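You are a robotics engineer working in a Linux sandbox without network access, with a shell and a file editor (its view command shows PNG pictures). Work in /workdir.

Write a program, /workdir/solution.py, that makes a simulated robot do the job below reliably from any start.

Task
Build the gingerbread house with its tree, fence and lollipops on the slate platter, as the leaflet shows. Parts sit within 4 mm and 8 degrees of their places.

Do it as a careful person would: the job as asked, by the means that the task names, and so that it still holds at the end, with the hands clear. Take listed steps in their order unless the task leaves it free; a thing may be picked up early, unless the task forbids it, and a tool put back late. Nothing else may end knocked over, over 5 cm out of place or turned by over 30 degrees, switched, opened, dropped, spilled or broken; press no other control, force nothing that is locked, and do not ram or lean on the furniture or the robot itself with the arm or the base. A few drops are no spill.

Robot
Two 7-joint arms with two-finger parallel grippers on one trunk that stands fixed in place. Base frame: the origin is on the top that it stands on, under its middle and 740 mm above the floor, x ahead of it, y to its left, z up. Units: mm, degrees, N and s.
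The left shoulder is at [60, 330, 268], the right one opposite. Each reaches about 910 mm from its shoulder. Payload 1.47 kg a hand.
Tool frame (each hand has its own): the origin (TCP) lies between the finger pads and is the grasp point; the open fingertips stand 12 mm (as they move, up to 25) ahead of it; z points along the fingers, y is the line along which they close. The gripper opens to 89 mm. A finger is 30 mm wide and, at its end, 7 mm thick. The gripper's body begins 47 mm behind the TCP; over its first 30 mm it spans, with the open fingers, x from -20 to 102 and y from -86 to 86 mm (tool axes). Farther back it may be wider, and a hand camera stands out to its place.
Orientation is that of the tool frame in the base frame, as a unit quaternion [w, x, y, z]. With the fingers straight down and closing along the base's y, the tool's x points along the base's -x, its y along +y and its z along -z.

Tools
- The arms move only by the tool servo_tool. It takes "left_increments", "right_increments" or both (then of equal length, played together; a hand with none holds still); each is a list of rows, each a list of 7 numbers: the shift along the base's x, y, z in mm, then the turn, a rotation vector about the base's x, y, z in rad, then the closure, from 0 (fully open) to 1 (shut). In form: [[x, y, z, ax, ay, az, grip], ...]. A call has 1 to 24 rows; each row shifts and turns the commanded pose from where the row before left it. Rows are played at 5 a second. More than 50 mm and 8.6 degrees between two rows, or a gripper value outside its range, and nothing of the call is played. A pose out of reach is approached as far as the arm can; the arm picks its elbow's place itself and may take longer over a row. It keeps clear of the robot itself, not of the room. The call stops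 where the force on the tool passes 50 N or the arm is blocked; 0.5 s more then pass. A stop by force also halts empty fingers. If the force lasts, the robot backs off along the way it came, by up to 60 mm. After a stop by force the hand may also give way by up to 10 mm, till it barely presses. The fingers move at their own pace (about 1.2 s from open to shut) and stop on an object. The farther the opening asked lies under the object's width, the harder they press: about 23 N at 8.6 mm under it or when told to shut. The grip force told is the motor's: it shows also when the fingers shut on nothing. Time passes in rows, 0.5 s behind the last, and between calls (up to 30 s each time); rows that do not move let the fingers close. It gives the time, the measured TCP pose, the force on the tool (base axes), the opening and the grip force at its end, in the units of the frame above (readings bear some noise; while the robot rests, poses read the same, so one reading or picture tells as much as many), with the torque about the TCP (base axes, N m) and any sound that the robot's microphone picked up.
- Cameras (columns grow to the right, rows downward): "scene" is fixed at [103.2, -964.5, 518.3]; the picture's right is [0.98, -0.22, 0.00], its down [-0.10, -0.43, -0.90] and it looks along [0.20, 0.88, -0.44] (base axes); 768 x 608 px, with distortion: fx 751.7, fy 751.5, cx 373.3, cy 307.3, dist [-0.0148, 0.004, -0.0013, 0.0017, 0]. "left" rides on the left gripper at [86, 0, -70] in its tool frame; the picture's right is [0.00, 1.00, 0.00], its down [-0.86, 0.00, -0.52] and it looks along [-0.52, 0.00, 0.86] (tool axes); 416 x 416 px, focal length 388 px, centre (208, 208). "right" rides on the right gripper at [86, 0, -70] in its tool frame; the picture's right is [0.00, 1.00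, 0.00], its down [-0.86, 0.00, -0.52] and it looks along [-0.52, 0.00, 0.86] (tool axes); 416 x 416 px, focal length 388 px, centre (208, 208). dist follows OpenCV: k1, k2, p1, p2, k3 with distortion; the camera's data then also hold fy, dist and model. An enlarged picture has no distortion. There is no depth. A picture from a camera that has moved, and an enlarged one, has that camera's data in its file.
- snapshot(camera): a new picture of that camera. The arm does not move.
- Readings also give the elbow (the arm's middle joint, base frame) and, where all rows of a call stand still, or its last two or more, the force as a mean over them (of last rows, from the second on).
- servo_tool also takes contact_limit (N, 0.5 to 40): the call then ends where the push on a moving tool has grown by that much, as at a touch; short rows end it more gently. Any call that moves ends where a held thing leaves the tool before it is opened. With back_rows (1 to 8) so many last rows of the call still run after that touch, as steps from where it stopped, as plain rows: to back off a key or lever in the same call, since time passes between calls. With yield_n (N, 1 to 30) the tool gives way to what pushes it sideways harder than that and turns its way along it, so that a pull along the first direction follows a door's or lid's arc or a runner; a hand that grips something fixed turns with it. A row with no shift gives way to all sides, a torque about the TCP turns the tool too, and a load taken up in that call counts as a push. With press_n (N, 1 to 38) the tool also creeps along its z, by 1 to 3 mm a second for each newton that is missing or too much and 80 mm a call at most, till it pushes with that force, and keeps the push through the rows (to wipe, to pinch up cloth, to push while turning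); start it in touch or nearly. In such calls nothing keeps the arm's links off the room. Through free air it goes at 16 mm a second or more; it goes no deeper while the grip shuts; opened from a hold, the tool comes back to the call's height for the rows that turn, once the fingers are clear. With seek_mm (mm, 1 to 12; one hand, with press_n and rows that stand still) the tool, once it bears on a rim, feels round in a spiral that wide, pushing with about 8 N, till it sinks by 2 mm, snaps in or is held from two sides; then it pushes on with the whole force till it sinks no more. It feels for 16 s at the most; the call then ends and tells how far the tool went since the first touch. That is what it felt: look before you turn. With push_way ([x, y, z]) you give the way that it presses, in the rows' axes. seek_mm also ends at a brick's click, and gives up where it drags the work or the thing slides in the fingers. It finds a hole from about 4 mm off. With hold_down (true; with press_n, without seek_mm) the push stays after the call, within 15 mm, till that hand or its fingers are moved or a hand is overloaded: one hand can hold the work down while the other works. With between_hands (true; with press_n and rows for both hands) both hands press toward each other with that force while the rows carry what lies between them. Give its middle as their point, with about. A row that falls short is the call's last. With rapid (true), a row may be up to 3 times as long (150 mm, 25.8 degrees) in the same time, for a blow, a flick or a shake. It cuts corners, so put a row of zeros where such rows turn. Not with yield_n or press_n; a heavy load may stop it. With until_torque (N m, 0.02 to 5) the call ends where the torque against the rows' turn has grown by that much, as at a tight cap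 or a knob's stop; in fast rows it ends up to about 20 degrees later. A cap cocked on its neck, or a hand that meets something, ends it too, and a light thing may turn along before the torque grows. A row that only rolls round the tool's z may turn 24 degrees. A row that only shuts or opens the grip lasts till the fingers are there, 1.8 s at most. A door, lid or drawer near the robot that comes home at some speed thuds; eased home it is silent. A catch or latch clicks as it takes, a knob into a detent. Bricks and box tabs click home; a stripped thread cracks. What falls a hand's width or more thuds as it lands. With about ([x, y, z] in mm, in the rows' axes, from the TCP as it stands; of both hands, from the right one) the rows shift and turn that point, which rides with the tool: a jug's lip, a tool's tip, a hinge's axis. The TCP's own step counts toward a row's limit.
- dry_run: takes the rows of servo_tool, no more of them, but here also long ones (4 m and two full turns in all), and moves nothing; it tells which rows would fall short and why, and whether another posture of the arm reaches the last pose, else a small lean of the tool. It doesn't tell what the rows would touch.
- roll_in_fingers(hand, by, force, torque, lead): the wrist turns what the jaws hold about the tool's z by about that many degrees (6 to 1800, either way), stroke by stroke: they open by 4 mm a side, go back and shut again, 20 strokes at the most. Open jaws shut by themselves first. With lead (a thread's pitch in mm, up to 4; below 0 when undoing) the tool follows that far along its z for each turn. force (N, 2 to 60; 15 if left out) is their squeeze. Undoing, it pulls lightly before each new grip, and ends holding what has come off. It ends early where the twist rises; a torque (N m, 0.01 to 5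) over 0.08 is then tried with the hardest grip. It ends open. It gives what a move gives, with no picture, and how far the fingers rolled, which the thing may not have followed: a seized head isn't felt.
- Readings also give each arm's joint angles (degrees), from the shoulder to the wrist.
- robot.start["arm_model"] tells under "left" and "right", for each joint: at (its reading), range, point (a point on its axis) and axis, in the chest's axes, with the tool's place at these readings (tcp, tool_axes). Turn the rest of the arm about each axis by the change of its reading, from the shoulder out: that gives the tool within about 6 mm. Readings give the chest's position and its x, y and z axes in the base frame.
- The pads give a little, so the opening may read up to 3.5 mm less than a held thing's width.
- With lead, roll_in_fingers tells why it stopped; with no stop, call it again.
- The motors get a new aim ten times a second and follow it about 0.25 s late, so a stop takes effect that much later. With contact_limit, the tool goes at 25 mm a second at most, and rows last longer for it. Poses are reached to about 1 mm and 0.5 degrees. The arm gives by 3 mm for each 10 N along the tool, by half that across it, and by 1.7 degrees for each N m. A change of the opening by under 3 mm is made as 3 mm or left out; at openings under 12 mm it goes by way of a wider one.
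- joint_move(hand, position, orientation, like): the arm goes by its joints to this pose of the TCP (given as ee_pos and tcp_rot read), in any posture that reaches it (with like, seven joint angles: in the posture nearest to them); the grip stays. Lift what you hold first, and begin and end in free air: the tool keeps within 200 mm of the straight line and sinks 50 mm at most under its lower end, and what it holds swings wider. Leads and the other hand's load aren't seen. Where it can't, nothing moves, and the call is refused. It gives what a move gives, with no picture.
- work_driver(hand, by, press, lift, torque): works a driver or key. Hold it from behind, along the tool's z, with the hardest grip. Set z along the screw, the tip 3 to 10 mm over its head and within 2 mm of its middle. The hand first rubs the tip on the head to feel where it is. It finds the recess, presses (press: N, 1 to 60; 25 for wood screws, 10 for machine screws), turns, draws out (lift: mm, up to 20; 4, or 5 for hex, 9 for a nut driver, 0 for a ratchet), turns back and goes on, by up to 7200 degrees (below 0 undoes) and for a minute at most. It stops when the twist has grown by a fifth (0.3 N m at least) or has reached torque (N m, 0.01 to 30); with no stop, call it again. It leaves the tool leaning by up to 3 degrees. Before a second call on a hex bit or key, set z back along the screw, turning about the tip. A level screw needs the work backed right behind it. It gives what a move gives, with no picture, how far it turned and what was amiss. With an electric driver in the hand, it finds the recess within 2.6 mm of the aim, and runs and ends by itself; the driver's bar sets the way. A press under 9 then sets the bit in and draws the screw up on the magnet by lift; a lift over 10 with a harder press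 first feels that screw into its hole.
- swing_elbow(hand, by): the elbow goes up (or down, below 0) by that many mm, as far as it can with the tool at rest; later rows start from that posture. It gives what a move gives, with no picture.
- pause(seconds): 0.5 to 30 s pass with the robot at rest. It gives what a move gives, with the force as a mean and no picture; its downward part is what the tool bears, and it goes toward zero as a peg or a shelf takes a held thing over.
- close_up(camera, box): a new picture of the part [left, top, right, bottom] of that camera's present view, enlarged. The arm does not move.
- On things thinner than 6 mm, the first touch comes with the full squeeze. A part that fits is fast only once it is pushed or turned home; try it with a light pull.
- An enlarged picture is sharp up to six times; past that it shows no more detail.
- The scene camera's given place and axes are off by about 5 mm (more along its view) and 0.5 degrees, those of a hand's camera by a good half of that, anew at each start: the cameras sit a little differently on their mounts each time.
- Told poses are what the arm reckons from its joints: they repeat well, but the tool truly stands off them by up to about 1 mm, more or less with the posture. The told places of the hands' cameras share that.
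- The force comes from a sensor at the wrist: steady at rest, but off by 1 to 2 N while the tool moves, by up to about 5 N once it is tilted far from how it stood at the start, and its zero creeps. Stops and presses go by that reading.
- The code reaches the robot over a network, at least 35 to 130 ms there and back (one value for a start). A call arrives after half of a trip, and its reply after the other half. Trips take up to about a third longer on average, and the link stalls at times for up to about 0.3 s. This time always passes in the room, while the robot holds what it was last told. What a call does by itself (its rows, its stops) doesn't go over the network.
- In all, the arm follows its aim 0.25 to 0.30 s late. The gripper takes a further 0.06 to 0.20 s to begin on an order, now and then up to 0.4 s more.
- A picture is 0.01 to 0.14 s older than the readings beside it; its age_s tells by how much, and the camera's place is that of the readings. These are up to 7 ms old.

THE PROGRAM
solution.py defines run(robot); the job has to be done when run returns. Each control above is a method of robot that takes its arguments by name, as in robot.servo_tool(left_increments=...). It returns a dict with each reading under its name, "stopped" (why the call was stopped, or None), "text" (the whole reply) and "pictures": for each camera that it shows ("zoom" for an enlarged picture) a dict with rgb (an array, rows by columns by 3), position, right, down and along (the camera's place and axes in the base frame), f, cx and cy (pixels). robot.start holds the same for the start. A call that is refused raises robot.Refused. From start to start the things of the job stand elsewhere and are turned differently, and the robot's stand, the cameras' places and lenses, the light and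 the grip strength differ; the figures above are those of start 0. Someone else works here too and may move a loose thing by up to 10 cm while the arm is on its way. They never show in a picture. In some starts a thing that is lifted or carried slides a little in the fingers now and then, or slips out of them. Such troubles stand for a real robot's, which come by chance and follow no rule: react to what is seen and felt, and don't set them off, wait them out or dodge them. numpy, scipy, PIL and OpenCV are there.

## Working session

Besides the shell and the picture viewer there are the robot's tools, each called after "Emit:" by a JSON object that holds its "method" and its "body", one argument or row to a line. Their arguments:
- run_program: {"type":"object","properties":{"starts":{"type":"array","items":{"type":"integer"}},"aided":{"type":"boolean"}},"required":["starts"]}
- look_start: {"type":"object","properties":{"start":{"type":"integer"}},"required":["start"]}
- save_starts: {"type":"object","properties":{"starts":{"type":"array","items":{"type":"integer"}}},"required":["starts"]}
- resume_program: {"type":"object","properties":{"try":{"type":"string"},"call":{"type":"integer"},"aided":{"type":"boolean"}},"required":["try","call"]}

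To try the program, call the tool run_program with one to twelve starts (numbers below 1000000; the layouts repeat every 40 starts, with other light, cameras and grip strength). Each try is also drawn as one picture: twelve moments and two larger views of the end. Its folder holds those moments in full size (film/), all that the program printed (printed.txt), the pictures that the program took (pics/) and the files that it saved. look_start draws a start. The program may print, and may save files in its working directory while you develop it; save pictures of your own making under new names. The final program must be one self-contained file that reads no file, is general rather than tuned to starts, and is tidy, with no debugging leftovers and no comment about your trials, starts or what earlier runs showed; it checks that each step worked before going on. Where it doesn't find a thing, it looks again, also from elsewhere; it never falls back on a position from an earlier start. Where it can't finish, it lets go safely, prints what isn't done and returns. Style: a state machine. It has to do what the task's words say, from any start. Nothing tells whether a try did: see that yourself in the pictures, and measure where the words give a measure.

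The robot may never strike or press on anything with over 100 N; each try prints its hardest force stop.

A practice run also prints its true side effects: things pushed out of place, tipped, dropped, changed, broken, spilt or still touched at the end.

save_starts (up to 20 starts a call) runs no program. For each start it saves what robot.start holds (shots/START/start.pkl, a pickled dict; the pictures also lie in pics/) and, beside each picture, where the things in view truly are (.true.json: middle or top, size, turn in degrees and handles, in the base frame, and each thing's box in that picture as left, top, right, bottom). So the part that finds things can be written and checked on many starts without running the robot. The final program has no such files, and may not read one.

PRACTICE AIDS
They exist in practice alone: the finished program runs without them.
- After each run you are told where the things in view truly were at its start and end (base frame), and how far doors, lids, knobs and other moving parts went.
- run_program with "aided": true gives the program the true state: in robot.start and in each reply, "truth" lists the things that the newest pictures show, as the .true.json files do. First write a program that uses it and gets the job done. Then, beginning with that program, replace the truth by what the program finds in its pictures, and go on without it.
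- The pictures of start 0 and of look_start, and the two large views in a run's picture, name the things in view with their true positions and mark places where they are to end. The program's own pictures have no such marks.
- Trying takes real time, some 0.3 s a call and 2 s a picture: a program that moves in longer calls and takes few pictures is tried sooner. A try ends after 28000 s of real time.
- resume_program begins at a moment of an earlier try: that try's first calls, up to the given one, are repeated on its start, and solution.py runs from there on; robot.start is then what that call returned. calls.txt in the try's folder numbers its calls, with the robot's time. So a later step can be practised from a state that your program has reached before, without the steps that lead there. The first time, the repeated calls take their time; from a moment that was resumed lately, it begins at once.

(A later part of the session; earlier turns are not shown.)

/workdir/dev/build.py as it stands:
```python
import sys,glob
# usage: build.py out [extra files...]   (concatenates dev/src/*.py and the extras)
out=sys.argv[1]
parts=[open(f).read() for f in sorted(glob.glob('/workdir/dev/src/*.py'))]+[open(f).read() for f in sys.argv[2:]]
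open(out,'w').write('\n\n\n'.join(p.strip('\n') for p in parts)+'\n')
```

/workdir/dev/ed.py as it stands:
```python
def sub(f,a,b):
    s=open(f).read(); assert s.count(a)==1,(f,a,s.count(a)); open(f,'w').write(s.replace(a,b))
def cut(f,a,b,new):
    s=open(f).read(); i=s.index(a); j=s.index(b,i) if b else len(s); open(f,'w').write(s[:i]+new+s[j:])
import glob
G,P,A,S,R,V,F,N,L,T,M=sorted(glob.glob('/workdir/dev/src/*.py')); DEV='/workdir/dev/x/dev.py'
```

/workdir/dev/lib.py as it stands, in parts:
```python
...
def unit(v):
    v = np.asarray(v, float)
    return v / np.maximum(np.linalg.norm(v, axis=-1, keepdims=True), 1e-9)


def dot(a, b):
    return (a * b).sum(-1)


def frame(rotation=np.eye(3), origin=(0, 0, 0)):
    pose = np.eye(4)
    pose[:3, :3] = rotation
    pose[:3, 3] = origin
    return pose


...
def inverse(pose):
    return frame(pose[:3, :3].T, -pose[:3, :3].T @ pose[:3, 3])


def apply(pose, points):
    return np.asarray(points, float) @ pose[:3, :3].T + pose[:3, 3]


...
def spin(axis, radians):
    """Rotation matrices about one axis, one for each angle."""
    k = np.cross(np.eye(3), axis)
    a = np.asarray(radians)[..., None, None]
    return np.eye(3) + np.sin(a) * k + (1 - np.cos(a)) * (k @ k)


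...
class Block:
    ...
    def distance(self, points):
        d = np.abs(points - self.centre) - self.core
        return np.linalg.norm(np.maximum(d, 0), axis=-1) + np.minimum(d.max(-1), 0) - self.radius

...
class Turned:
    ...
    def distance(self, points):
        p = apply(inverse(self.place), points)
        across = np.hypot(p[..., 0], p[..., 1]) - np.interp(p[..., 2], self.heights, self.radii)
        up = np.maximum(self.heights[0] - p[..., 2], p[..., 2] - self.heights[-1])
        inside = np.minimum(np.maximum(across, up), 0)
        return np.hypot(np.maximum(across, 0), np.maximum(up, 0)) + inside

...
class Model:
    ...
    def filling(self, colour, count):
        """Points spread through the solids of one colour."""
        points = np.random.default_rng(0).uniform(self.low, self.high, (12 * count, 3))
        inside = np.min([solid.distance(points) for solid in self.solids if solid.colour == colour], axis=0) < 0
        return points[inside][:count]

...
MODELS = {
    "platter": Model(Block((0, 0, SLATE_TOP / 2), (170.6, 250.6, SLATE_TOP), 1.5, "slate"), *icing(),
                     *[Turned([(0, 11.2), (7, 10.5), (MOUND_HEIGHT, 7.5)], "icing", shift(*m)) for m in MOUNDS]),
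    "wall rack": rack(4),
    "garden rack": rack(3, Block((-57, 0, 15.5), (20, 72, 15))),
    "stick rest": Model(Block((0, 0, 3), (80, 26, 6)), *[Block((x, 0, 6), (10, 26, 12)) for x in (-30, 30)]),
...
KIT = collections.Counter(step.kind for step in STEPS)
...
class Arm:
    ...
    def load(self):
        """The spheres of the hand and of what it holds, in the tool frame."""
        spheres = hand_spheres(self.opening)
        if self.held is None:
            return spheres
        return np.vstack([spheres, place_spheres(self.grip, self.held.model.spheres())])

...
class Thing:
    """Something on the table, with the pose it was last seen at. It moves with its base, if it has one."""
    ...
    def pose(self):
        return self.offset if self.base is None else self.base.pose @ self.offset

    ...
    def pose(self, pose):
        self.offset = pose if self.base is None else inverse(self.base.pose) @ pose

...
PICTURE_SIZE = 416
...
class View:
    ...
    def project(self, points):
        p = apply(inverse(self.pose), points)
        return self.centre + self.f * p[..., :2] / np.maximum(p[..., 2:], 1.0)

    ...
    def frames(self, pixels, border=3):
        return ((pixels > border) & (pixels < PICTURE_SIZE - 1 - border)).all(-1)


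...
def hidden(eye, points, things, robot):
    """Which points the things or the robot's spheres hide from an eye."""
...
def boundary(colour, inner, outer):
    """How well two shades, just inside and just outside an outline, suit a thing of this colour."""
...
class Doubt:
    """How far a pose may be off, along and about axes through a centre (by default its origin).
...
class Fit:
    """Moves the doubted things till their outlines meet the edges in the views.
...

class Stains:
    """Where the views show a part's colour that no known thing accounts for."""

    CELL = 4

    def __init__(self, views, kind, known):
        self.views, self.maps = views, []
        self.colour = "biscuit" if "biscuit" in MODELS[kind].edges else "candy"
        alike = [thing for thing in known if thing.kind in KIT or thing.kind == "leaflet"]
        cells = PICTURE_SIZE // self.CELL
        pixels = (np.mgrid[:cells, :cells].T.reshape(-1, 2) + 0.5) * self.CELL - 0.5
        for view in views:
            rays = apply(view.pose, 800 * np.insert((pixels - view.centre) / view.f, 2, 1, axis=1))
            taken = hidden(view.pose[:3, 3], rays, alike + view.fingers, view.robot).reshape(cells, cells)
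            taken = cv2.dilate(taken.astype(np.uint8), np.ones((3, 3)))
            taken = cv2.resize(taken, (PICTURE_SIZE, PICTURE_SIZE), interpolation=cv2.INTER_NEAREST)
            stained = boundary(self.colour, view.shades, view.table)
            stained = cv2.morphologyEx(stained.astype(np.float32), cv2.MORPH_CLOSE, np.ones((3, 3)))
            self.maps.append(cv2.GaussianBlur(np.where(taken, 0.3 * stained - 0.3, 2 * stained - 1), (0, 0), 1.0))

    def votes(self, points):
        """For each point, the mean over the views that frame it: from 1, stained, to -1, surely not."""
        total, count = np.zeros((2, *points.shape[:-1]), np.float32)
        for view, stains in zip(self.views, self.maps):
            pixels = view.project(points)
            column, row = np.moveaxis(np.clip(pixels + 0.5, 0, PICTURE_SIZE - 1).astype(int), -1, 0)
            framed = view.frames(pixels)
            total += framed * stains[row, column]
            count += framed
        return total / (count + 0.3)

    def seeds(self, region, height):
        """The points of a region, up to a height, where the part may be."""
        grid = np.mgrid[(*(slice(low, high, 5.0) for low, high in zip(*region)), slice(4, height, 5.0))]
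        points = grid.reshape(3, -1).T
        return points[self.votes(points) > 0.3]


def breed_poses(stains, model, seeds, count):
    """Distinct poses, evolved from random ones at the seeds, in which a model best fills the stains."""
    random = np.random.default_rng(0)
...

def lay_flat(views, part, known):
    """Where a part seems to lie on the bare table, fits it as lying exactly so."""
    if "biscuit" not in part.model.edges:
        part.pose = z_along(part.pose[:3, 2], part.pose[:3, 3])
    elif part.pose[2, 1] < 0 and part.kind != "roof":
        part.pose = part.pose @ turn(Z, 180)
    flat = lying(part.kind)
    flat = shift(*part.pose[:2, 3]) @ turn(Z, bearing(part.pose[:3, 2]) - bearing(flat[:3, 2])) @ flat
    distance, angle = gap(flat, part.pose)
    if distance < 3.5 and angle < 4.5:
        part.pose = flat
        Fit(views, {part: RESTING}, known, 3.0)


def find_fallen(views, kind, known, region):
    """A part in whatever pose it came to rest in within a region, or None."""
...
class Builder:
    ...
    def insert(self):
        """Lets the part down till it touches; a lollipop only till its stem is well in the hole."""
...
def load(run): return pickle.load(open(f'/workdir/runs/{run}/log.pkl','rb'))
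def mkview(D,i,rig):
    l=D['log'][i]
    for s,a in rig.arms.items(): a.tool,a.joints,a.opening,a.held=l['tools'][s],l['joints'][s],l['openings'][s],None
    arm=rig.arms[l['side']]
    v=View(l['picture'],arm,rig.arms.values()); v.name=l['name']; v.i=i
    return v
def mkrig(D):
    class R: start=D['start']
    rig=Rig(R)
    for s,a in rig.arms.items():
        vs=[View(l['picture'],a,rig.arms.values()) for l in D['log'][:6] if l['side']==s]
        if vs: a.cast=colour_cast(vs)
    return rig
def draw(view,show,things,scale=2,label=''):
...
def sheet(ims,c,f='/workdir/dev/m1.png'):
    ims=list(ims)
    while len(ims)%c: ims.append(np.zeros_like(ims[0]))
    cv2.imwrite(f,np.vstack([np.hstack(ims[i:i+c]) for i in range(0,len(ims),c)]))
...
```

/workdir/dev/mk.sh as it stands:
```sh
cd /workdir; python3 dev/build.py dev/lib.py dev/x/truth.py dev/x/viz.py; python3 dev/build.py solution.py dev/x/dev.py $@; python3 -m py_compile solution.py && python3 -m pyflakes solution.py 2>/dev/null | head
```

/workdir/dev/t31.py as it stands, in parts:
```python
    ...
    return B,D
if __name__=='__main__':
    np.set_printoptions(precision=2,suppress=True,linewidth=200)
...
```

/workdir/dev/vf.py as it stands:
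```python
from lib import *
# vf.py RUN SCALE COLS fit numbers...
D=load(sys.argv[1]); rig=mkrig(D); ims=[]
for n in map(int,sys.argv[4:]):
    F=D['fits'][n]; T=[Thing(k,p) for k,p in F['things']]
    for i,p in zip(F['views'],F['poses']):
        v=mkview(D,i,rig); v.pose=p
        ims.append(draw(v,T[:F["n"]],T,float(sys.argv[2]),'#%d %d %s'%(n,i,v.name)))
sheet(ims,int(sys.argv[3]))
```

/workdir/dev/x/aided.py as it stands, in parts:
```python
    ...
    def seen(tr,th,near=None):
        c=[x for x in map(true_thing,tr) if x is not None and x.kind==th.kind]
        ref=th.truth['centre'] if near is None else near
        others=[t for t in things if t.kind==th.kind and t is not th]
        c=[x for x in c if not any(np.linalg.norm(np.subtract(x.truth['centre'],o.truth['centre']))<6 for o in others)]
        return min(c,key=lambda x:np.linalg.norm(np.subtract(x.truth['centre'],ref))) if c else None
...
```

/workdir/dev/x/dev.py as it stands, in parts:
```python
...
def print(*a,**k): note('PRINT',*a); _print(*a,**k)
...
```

View /workdir/dev/m1.png

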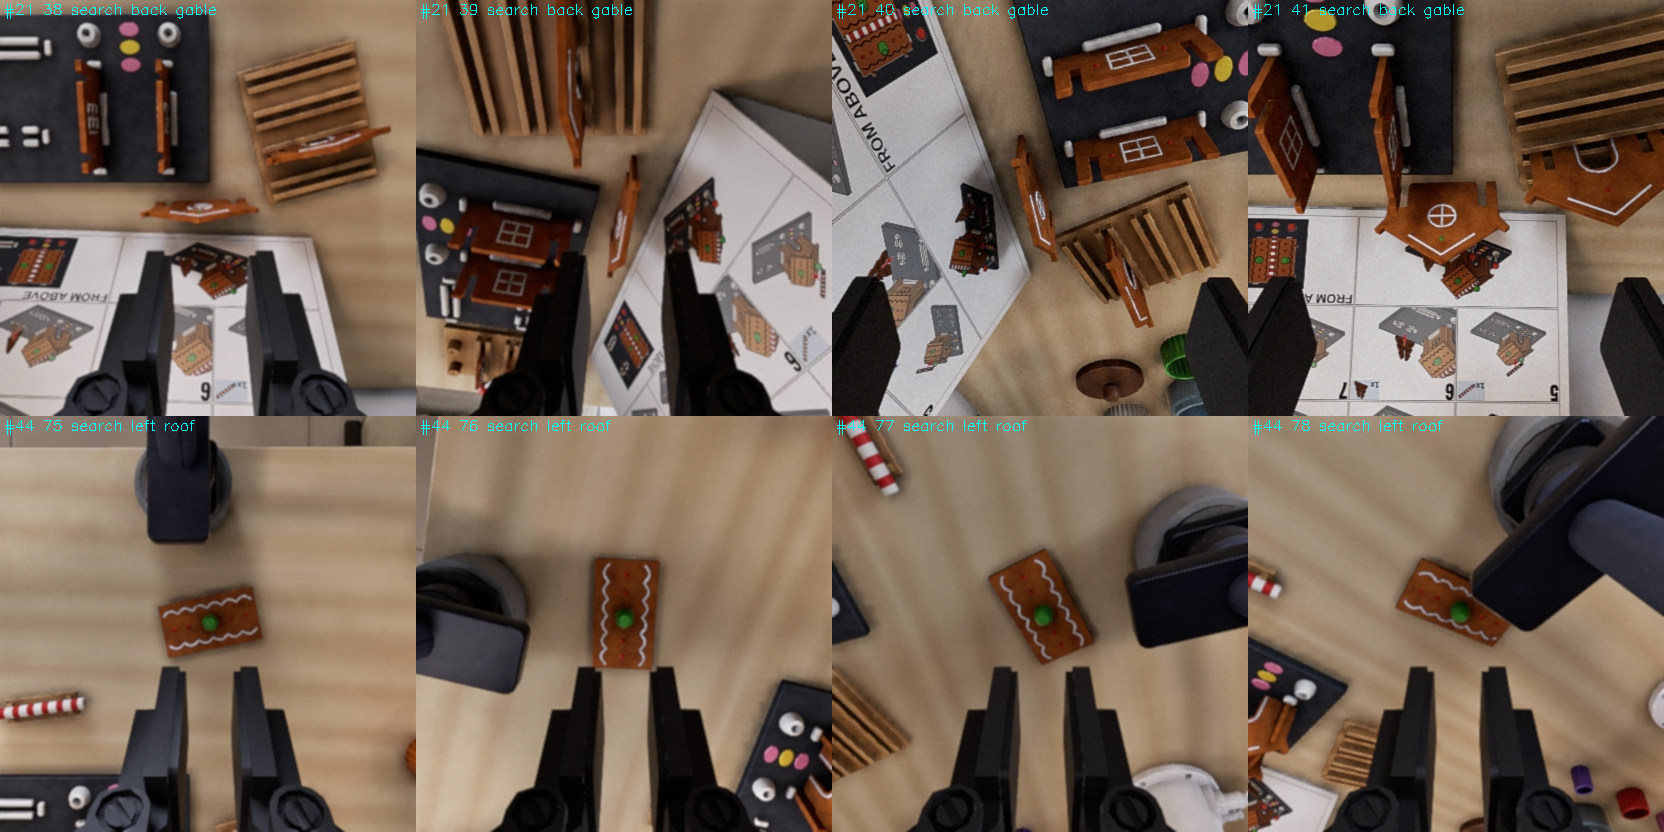

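```bash
cd /workdir/dev && cat x/viz.py | head -60; sed -n '/^def shades/,/^def open_outline/p' src/07_fit.py | head -70
```

```text
import pickle,time,glob,sys
np.set_printoptions(precision=2,suppress=True,linewidth=170)
def load(run): return pickle.load(open(f'/workdir/runs/{run}/log.pkl','rb'))
def mkview(D,i,rig):
    l=D['log'][i]
    for s,a in rig.arms.items(): a.tool,a.joints,a.opening,a.held=l['tools'][s],l['joints'][s],l['openings'][s],None
    arm=rig.arms[l['side']]
    v=View(l['picture'],arm,rig.arms.values()); v.name=l['name']; v.i=i
    return v
def mkrig(D):
    class R: start=D['start']
    rig=Rig(R)
    for s,a in rig.arms.items():
        vs=[View(l['picture'],a,rig.arms.values()) for l in D['log'][:6] if l['side']==s]
        if vs: a.cast=colour_cast(vs)
    return rig
def draw(view,show,things,scale=2,label=''):
    im=cv2.resize(np.clip(view.rgb,0,255).astype(np.uint8)[:,:,::-1],None,fx=scale,fy=scale,interpolation=cv2.INTER_CUBIC)
    for t in show:
        for c in t.model.edges:
            p,n=open_outline(view,t,c,things)
            if not len(p): continue
            o,s,px=edge_offsets(view,c,p,n,1.5)
            for q,oo,ss in zip(view.project(p),o,s):
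                col=(0,255,0) if ss>0.2 and abs(oo)<0.5+0.6*px else (0,200,255) if ss>0.2 else (255,0,255)
                cv2.circle(im,tuple(np.round(((q+0.5)*scale-0.5)*16).astype(int)),16,col,-1,cv2.LINE_AA,4)
    cv2.putText(im,label,(3,14),0,0.5,(255,255,0),1)
    return im
def sheet(ims,c,f='/workdir/dev/m1.png'):
    ims=list(ims)
    while len(ims)%c: ims.append(np.zeros_like(ims[0]))
    cv2.imwrite(f,np.vstack([np.hstack(ims[i:i+c]) for i in range(0,len(ims),c)]))
def err(a,b):
    d=inverse(a)@b
    return np.concatenate([d[:3,3],np.degrees(Rotation.from_matrix(d[:3,:3]).as_rotvec())])
def shades(rgb, cast=(0, 0, 0)):
    """Brightness, redness and yellowness of colours, with the camera's tone curve and colour cast undone."""
    r, g, b = np.moveaxis(np.log((rgb + 6) / (330 - rgb)), -1, 0)
    return np.array([(r + g + b) / 3 - cast[0], r - g - cast[1], g - b - cast[2]])


def boundary(colour, inner, outer):
    """How well two shades, just inside and just outside an outline, suit a thing of this colour."""
    (light, red, yellow), (light_out, red_out, yellow_out) = inner, outer
    lighter, warmer = light - light_out, red + yellow - red_out - yellow_out
    if colour == "biscuit":
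        return ramp(red, 0.55, 0.78) * ramp(red - red_out, 0.1, 0.42)
    if colour == "candy":
        return ramp(red - yellow, 0.15, 0.45) * ramp(yellow, -0.3, -0.1) * ramp(red - yellow - red_out + yellow_out, 0.1, 0.4)
    if colour == "wood":
        return ramp(red, 0.2, 0.35) * ramp(red, 1.25, 1.0) * ramp(warmer, 0.05, 0.28)
    if colour == "gumdrop":
        return ramp(red, -0.2, -0.5) * ramp(red_out - red, 0.12, 0.5)
    if colour == "slate":
        return ramp(red + yellow, 0.55, 0.25) * ramp(-lighter, 0.3, 0.9) * ramp(-warmer, 0.05, 0.25)
    tint = np.abs(red) + np.abs(yellow)
    on_dark = ramp(tint, 0.65, 0.35) * ramp(lighter, 0.2, 0.8)
    on_wood = ramp(tint, 0.65, 0.35) * ramp(-warmer, 0.08, 0.28) * ramp(lighter, -1.5, -0.8)
    shaded = 0.8 * ramp(tint, 0.95, 0.7) * ramp(-lighter, 0.13, 0.4) * ramp(-lighter, 2.6, 1.9)
    return {"icing": on_dark, "paper": on_wood, "white": np.max([on_dark, on_wood, shaded], axis=0)}[colour]


def outline(edges, pose, eye):
    """The points of a model's edges that lie on its outline from an eye, and their outward normals."""
    centres = apply(pose, edges[:, :3])
    across = np.cross(edges[:, 3:6] @ pose[:3, :3].T, unit(eye - centres))
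    facing = dot(unit(across), edges[:, 6:9] @ pose[:3, :3].T)
    sharp = np.linalg.norm(across, axis=1) > 0.25
    points, normals = [], []
    for sign in (-1, 1):
        keep = sharp & (sign * facing >= edges[:, 9] - 0.02)
        normals.append(sign * unit(across[keep]))
        points.append(centres[keep] + edges[keep, 10:] * normals[-1])
    return np.vstack(points), np.vstack(normals)


def open_outline(view, thing, colour, things):
```

```bash
cd /workdir/dev && cat > t34.py <<'E'
from lib import *
def case(run,k):
    D=load(run); f=D['fits'][k]; rig=mkrig(D)
    for s,a in rig.arms.items(): a.correction=D['log'][f['views'][-1]]['corr'][s]
    views=[mkview(D,i,rig) for i in f['views']]
    things=[Thing(kk,p) for kk,p in f['things']]
    return D,f,views,things[f['n']:],things[:f['n']]
if __name__=='__main__':
  ims=[]
  for a in sys.argv[1:]:
    run,k=a.split(':'); D,f,views,known,_=case(run,int(k))
    st=Stains(views,f['kind'],known); seeds=st.seeds(f['region'],130); print(a,f['kind'],len(seeds))
    poses=breed_poses(st,MODELS[f['kind']],seeds,8) if len(seeds) else []
    ps=[Thing(f['kind'],p) for p in poses]
    for p in ps: 
        v=st.votes(apply(p.pose,p.model.filling(st.colour,200))).mean(); q=Thing(p.kind,p.pose)
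        for reach in (6.0,3.0): fit=Fit(views,{q:Doubt(4,6,centre=q.middle)},known,reach)
        print('  ',p.middle,p.pose[:3,1],'%.2f'%v,'-> %.2f/%d'%(fit.match[q],fit.seen[q]),q.middle,q.pose[:3,1])
    for v,m in zip(views,st.maps):
        v.rgb=np.repeat((m[...,None]+1)*127,3,2); ims.append(draw(v,ps[:1],known,1))
  sheet(ims,4)
E
python3 t34.py 037_start1:21 037_start1:44; sed -n '/^class View/,/^def hidden/p' src/06_view.py
```

```text
037_start1:21 back gable 339
   [511.77  -5.15  45.48] [-0.98 -0.18 -0.08] 0.13 -> 0.46/791 [511.69  -3.82  43.89] [-0.98 -0.13 -0.14]
   [512.11  -7.03  38.42] [0.97 0.18 0.14] 0.07 -> 0.29/702 [513.45  -8.43  37.45] [0.98 0.13 0.14]
   [507.54  21.45  48.28] [-0.98 -0.16 -0.08] 0.12 -> 0.33/721 [508.74  12.75  46.43] [-0.98 -0.13 -0.14]
   [510.55  -0.36  48.84] [0.98 0.15 0.15] 0.11 -> 0.31/754 [509.81   2.58  45.59] [0.98 0.14 0.13]
   [509.94   3.7   50.87] [-0.97 -0.16 -0.17] 0.14 -> 0.34/714 [508.52   7.66  47.39] [-0.98 -0.13 -0.14]
   [508.91   0.07  53.5 ] [0.98 0.16 0.15] 0.14 -> 0.33/763 [508.41   4.88  47.22] [0.98 0.15 0.11]
   [509.33   4.26  37.52] [0.98 0.14 0.14] 0.14 -> 0.33/681 [512.28   4.08  29.55] [0.98 0.13 0.14]
   [508.05   7.53  54.37] [-0.98 -0.2  -0.07] 0.05 -> 0.27/765 [509.02   4.94  51.09] [-0.98 -0.13 -0.14]
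037_start1:44 roof 1059
   [126.79  20.4   35.68] [-0.99 -0.15  0.02] 0.38 -> 0.23/577 [124.43  18.19  36.28] [-0.98 -0.2  -0.03]
   [138.71  36.27  48.42] [0.99 0.13 0.02] 0.36 -> 0.17/491 [137.15  36.02  49.12] [ 0.99  0.16 -0.  ]
   [125.33  27.71  28.22] [-0.98 -0.19 -0.01] 0.42 -> 0.21/507 [123.9   23.18  27.28] [-0.97 -0.23 -0.03]
   [126.16  23.13  28.39] [-0.98 -0.18  0.02] 0.42 -> 0.21/509 [124.04  23.03  27.09] [-0.97 -0.23 -0.03]
   [137.9   33.    40.35] [ 0.98  0.21 -0.04] 0.38 -> 0.18/696 [137.63  33.01  39.5 ] [ 0.98  0.2  -0.03]
   [142.24  25.24  -2.12] [-0.03 -0.03 -1.  ] 0.29 -> 0.94/506 [142.89  27.71  -3.88] [ 0.  0. -1.]
   [143.41  11.2   29.48] [0.98 0.16 0.08] 0.31 -> 0.19/509 [141.49  10.13  28.33] [0.98 0.22 0.03]
   [137.31  30.57  35.23] [ 1.   -0.01  0.03] 0.28 -> 0.22/537 [139.68  28.1   29.69] [0.99 0.01 0.15]
class View:
    """A picture, the pose of its camera and the parts of the robot that may hide things in it."""

    def __init__(self, picture, arm, arms):
        self.rgb = cv2.GaussianBlur(picture["rgb"].astype(np.float32), (0, 0), 0.5)
        self.f, self.centre = picture["f"], np.array([picture["cx"], picture["cy"]]) - 0.5
        self.arm = arm
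        self.robot = np.vstack([a.volume(hand_spheres(a.opening)[FINGER_SPHERES:]) for a in arms])
        self.fingers = [finger for a in arms for finger in fingers(a.tool, a.opening)]
        self.told = camera_pose(picture)
        self.pose = self.told @ arm.correction

    def shades(self):
        return shades(self.rgb, self.arm.cast)

    def table(self):
        """The shade of the bare table."""
        return np.array([np.median(self.shades[0, ::4, ::4]), *TABLE_TINT])

    def project(self, points):
        p = apply(inverse(self.pose), points)
        return self.centre + self.f * p[..., :2] / np.maximum(p[..., 2:], 1.0)

    def colours(self, points):
        """The picture's colours at points, given in rows and columns."""
        return cv2.remap(self.rgb, self.project(points).astype(np.float32), None, cv2.INTER_LINEAR,
                         borderMode=cv2.BORDER_REPLICATE)

    def frames(self, pixels, border=3):
        return ((pixels > border) & (pixels < PICTURE_SIZE - 1 - border)).all(-1)


def strikes(origins, ways, lengths, things):
    """Which rays run into one of the things."""
    struck = np.zeros(len(origins), bool)
    for thing in things:
        p, d = apply(inverse(thing.pose), origins), ways @ thing.pose[:3, :3]
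        ends = (np.array([thing.model.low, thing.model.high])[:, None] - p) / np.where(np.abs(d) < 1e-6, 1e-6, d)
        first, last = np.maximum(ends.min(0).max(1), 1.0), np.minimum(ends.max(0).min(1), lengths)
        rays = np.flatnonzero((first < last) & ~struck)
        if len(rays):
            t = np.linspace(first[rays], last[rays], min(int((last - first)[rays].max() / 2.5) + 3, 40))
            struck[rays] = (thing.model.distance(p[rays] + t[..., None] * d[rays]) < -0.45).any(0)
    return struck


def hidden(eye, points, things, robot):
```

View /workdir/dev/m1.png

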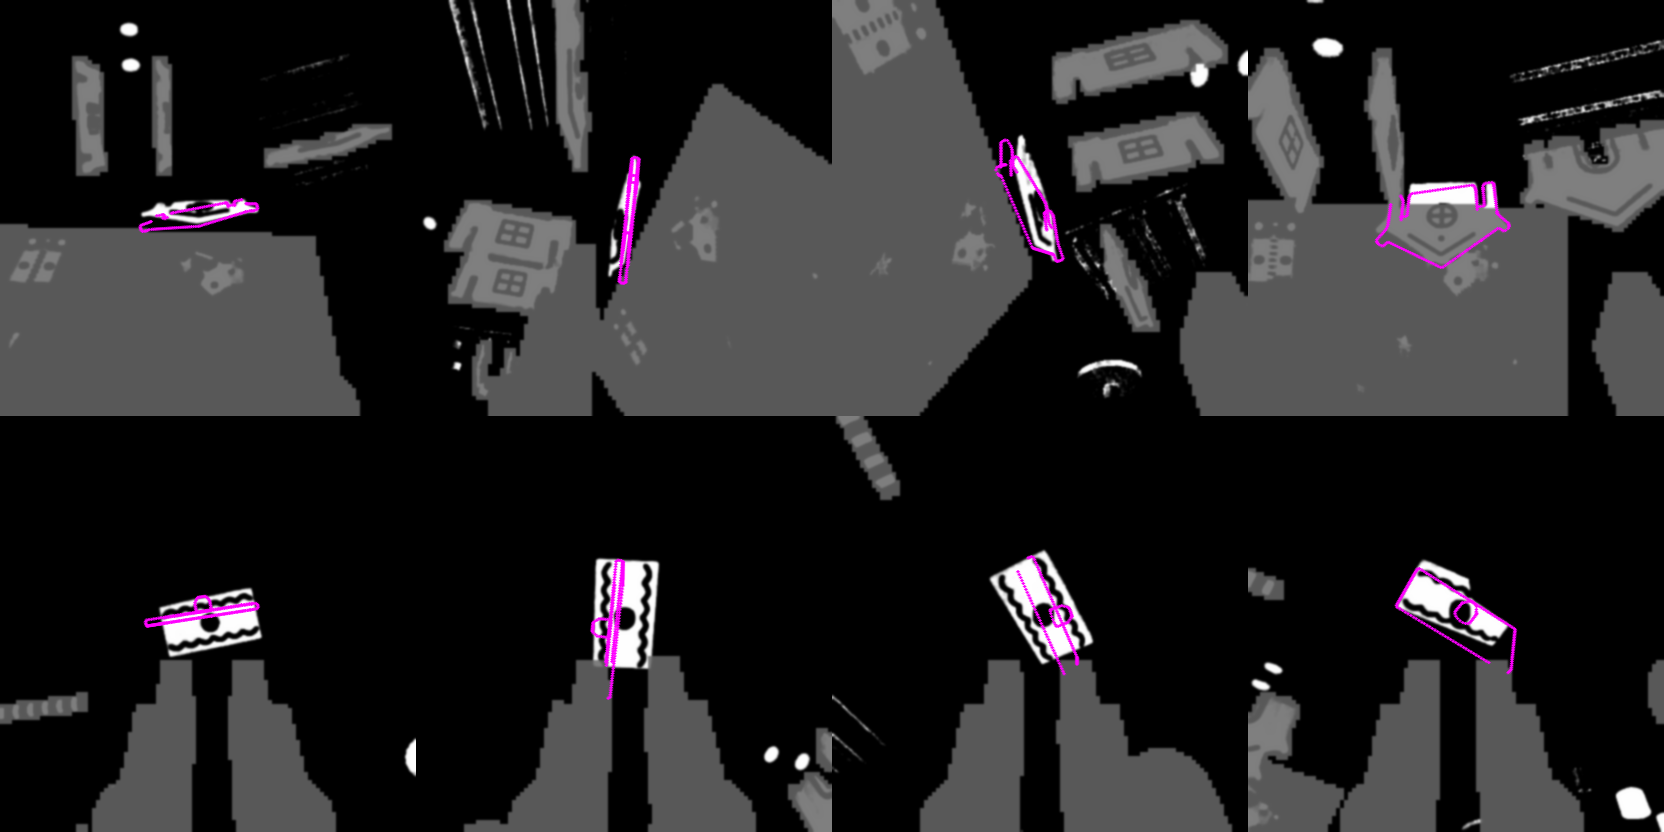

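```bash
cd /workdir/dev && cat > e2.py <<'E'
from ed import *
cut(N,"class Stains:","def lay_flat",'''class Stains:
    """Where the views show a part's colour that no known thing accounts for."""

    CELL = 4

    def __init__(self, views, kind, known):
        self.views, self.maps = views, []
        self.colour = "biscuit" if "biscuit" in MODELS[kind].edges else "candy"
        screens = [thing for thing in known if thing.kind in KIT or thing.kind == "trunk"]
        leaflets = [thing for thing in known if thing.kind == "leaflet"]
        cells = PICTURE_SIZE // self.CELL
        pixels = (np.mgrid[:cells, :cells].T.reshape(-1, 2) + 0.5) * self.CELL - 0.5
        icing = cv2.getStructuringElement(cv2.MORPH_ELLIPSE, (11, 11) if self.colour == "biscuit" else (3, 3))
        for view in views:
            eye, rays = view.pose[:3, 3], apply(view.pose, 800 * np.insert((pixels - view.centre) / view.f, 2, 1, axis=1))
            taken, printed = (cv2.resize(cv2.dilate(mask.reshape(cells, cells).astype(np.uint8), np.ones((3, 3))),
                                         (PICTURE_SIZE, PICTURE_SIZE), interpolation=cv2.INTER_NEAREST)
                              for mask in (hidden(eye, rays, screens + view.fingers, view.robot),
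                                           hidden(eye, rays, leaflets, view.robot)))
            stained = boundary(self.colour, view.shades, view.table).astype(np.float32)
            stained = cv2.morphologyEx(cv2.medianBlur(stained, 3), cv2.MORPH_CLOSE, icing)
            self.maps.append(cv2.GaussianBlur(np.where(taken, 0.3 * stained - 0.3, (2 - 0.6 * printed) * stained - 1), (0, 0), 1.0))

    def votes(self, points, normals=None):
        """For each point, the mean over the views that frame it: from 1, stained, to -1, surely not.

        Given the normals of rows of points in a plane, a view counts less the more edge-on it sees them.
        """
        total, count = np.zeros((2, *points.shape[:-1]), np.float32)
        for view, stains in zip(self.views, self.maps):
            pixels = view.project(points)
            column, row = np.moveaxis(np.clip(pixels + 0.5, 0, PICTURE_SIZE - 1).astype(int), -1, 0)
            framed = view.frames(pixels)
            facing = 1 if normals is None else 0.2 + np.abs(dot(normals, unit(points[:, 0] - view.pose[:3, 3])))[:, None]
            total += facing * framed * stains[row, column]
            count += framed
        return total / (count + 0.3)

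    def seeds(self, region, height):
        """The points of a region, up to a height, where the part may be."""
        grid = np.mgrid[(*(slice(low, high, 5.0) for low, high in zip(*region)), slice(4, height, 5.0))]
        points = grid.reshape(3, -1).T
        return points[self.votes(points) > 0.3]


def breed_poses(stains, model, seeds, count):
    """Distinct poses, evolved from random ones at the seeds, in which a model best fills the stains."""
    random = np.random.default_rng(0)
    body = model.filling(stains.colour, 48)
    middle = body.mean(0)

    def merit(turns, centres):
        points = (body - middle) @ turns.transpose(0, 2, 1) + centres[:, None]
        votes = stains.votes(points, turns[:, :, 1] if stains.colour == "biscuit" else None)
        return votes.mean(1) + 0.1 * np.minimum(points[..., 2].min(1), 0)

    size = 16000
    tilts = Rotation.from_rotvec(random.normal(size=(size, 3)) * random.choice([0.1, 0.4, 1.5], (size, 1)))
    turns = spin(Z, random.uniform(0, 2 * np.pi, size)) @ tilts.as_matrix() @ spin(X, random.choice([-1, 0, 1], size) * np.pi / 2)
    centres = random.choice(seeds, size) - dot(turns, random.choice(body - middle, size)[:, None]) / 2
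    merits = merit(turns, centres)
    for scale, kept in zip(np.geomspace(1, 0.12, 18), np.geomspace(400, 60, 18).astype(int)):
        best = np.argsort(-merits)[:kept]
        steps = scale * random.normal(size=(2, 10, kept, 3)) * np.minimum(np.arange(10), 1)[:, None, None]
        turns = Rotation.from_rotvec(0.2 * steps[0].reshape(-1, 3)).as_matrix() @ np.tile(turns[best], (10, 1, 1))
        centres = (centres[best] + 5 * steps[1]).reshape(-1, 3)
        merits = merit(turns, centres)
        winners = merits.reshape(10, kept).argmax(0) * kept + np.arange(kept)
        turns, centres, merits = turns[winners], centres[winners], merits[winners]
    poses = []
    for i in np.argsort(-merits):
        pose = frame(turns[i], centres[i] - turns[i] @ middle)
        cloud = apply(pose, body)
        if len(poses) < count and all(model.distance(apply(inverse(other), cloud)).max() > 4 for other in poses):
            poses.append(pose)
    return poses


''')
E
python3 e2.py && sh mk.sh && cat > t35.py <<'E'
from t34 import *
import os
for run in sys.argv[1:]:
    D=load(run)
    for k,f in enumerate(D['fits']):
        if f['state']!='fallen': continue
        try: D,f,views,known,old=case(run,k)
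        except Exception as e: print(run,k,e); continue
        t0=time.time(); p=find_fallen(views,f['kind'],known,f['region'])
        m=Fit(views,{p:Doubt(.01,.01)},known,1.5) if p else None
        tr=[t for i in f['views'] for t in D['log'][i]['truth'] or [] if f['kind'].split()[0][:4] in t['name'] and 'middle' in t]
        d=min([np.linalg.norm(p.middle-t['middle']) for t in tr] or [-1]) if p else -1
        print(run,k,f['kind'],'old',old[0].middle.round() if old else None,'new',p and p.middle.round(),p and '%.2f/%d'%(m.match[p],m.seen[p]),'truth off %.1f'%d,'%.0fs'%(time.time()-t0),flush=True)
E
python3 t35.py 037_start1 037_start4 037_start0 036_start2 032_start2 025_start10
```

```text
037_start1 5 wall old [360. -91.  40.] new [360. -91.  40.] 0.89/649 truth off -1.0 2s
037_start1 21 back gable old None new [507.  -5.  44.] 0.89/588 truth off -1.0 3s
037_start1 25 back gable old None new [507.  -4.  43.] 0.94/647 truth off -1.0 2s
037_start1 29 back gable old [507.  -5.  43.] new [507.  -5.  43.] 0.94/624 truth off -1.0 3s
037_start1 44 roof old None new [143.  28.  11.] 0.92/648 truth off -1.0 4s
037_start1 55 roof old [ 188. -299.   10.] new [ 188. -299.   10.] 0.96/693 truth off -1.0 4s
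037_start1 65 candy stick old [ 383. -199.   22.] new [ 383. -199.   22.] 0.81/967 truth off -1.0 2s
037_start1 80 pointed tree old [ 420. -302.   20.] new [ 420. -302.   20.] 0.68/562 truth off -1.0 2s
037_start1 101 fence old [ 350. -209.   37.] new [ 350. -209.   37.] 0.68/397 truth off -1.0 2s
037_start1 112 lollipop old [ 230. -254.    7.] new [ 230. -254.    7.] 0.87/375 truth off -1.0 4s
037_start1 124 lollipop old [ 107. -124.    7.] new [ 107. -124.    7.] 0.93/380 truth off -1.0 4s
037_start4 5 wall old [320. 131.  45.] new [320. 131.  45.] 0.81/566 truth off -1.0 3s
037_start4 55 fence old [ 379. -313.   35.] new [ 379. -313.   35.] 0.69/401 truth off -1.0 2s
037_start4 66 lollipop old [ 230. -344.    7.] new [ 230. -344.    7.] 0.85/374 truth off -1.0 4s
037_start0 40 forked tree old [ 403. -333.   32.] new [ 403. -333.   32.] 0.67/407 truth off -1.0 2s
037_start0 53 forked tree old [ 404. -334.   33.] new [ 404. -334.   33.] 0.64/414 truth off -1.0 2s
037_start0 66 forked tree old [ 404. -334.   33.] new [ 404. -334.   33.] 0.66/407 truth off -1.0 2s
036_start2 32 roof old None new [ 349. -203.   14.] 0.88/421 truth off -1.0 4s
036_start2 36 roof old None new [ 349. -202.   13.] 0.83/288 truth off -1.0 4s
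036_start2 40 roof old [ 349. -202.   14.] new [ 349. -202.   14.] 0.85/566 truth off -1.0 4s
032_start2 49 pointed tree old [ 432. -174.    3.] new [ 432. -174.    3.] 0.92/459 truth off -1.0 2s
032_start2 55 pointed tree old [ 428. -178.    3.] new [ 428. -178.    3.] 0.96/596 truth off -1.0 2s
032_start2 80 lollipop old None new None None truth off -1.0 1s
032_start2 84 lollipop old None new None None truth off -1.0 1s
032_start2 88 lollipop old None new None None truth off -1.0 1s
025_start10 32 roof old [ 148. -544.   -3.] new [ 148. -544.   11.] 0.99/673 truth off -1.0 4s
```

```bash
cd /workdir/dev && python3 - <<'E'
import pickle
D=pickle.load(open('/workdir/runs/037_start1/log.pkl','rb'))
print(D['log'][40]['truth'][:2])
E
python3 vf.py 037_start1 1 4 83 84 93 96
```

```text
[{'name': 'slate platter', 'centre': [398.0, -120.0, 12.0], 'size': [250.0, 170.0, 24.0], 'yaw': -90.0, 'tilt': 0, 'foot_top_z': [0.0, 24.0]}, {'name': 'gingerbread side wall', 'centre': [416.0, -111.0, 40.0], 'size': [100.0, 6.0, 56.0], 'yaw': -180.0, 'tilt': 0, 'foot_top_z': [12.0, 68.0]}]
```

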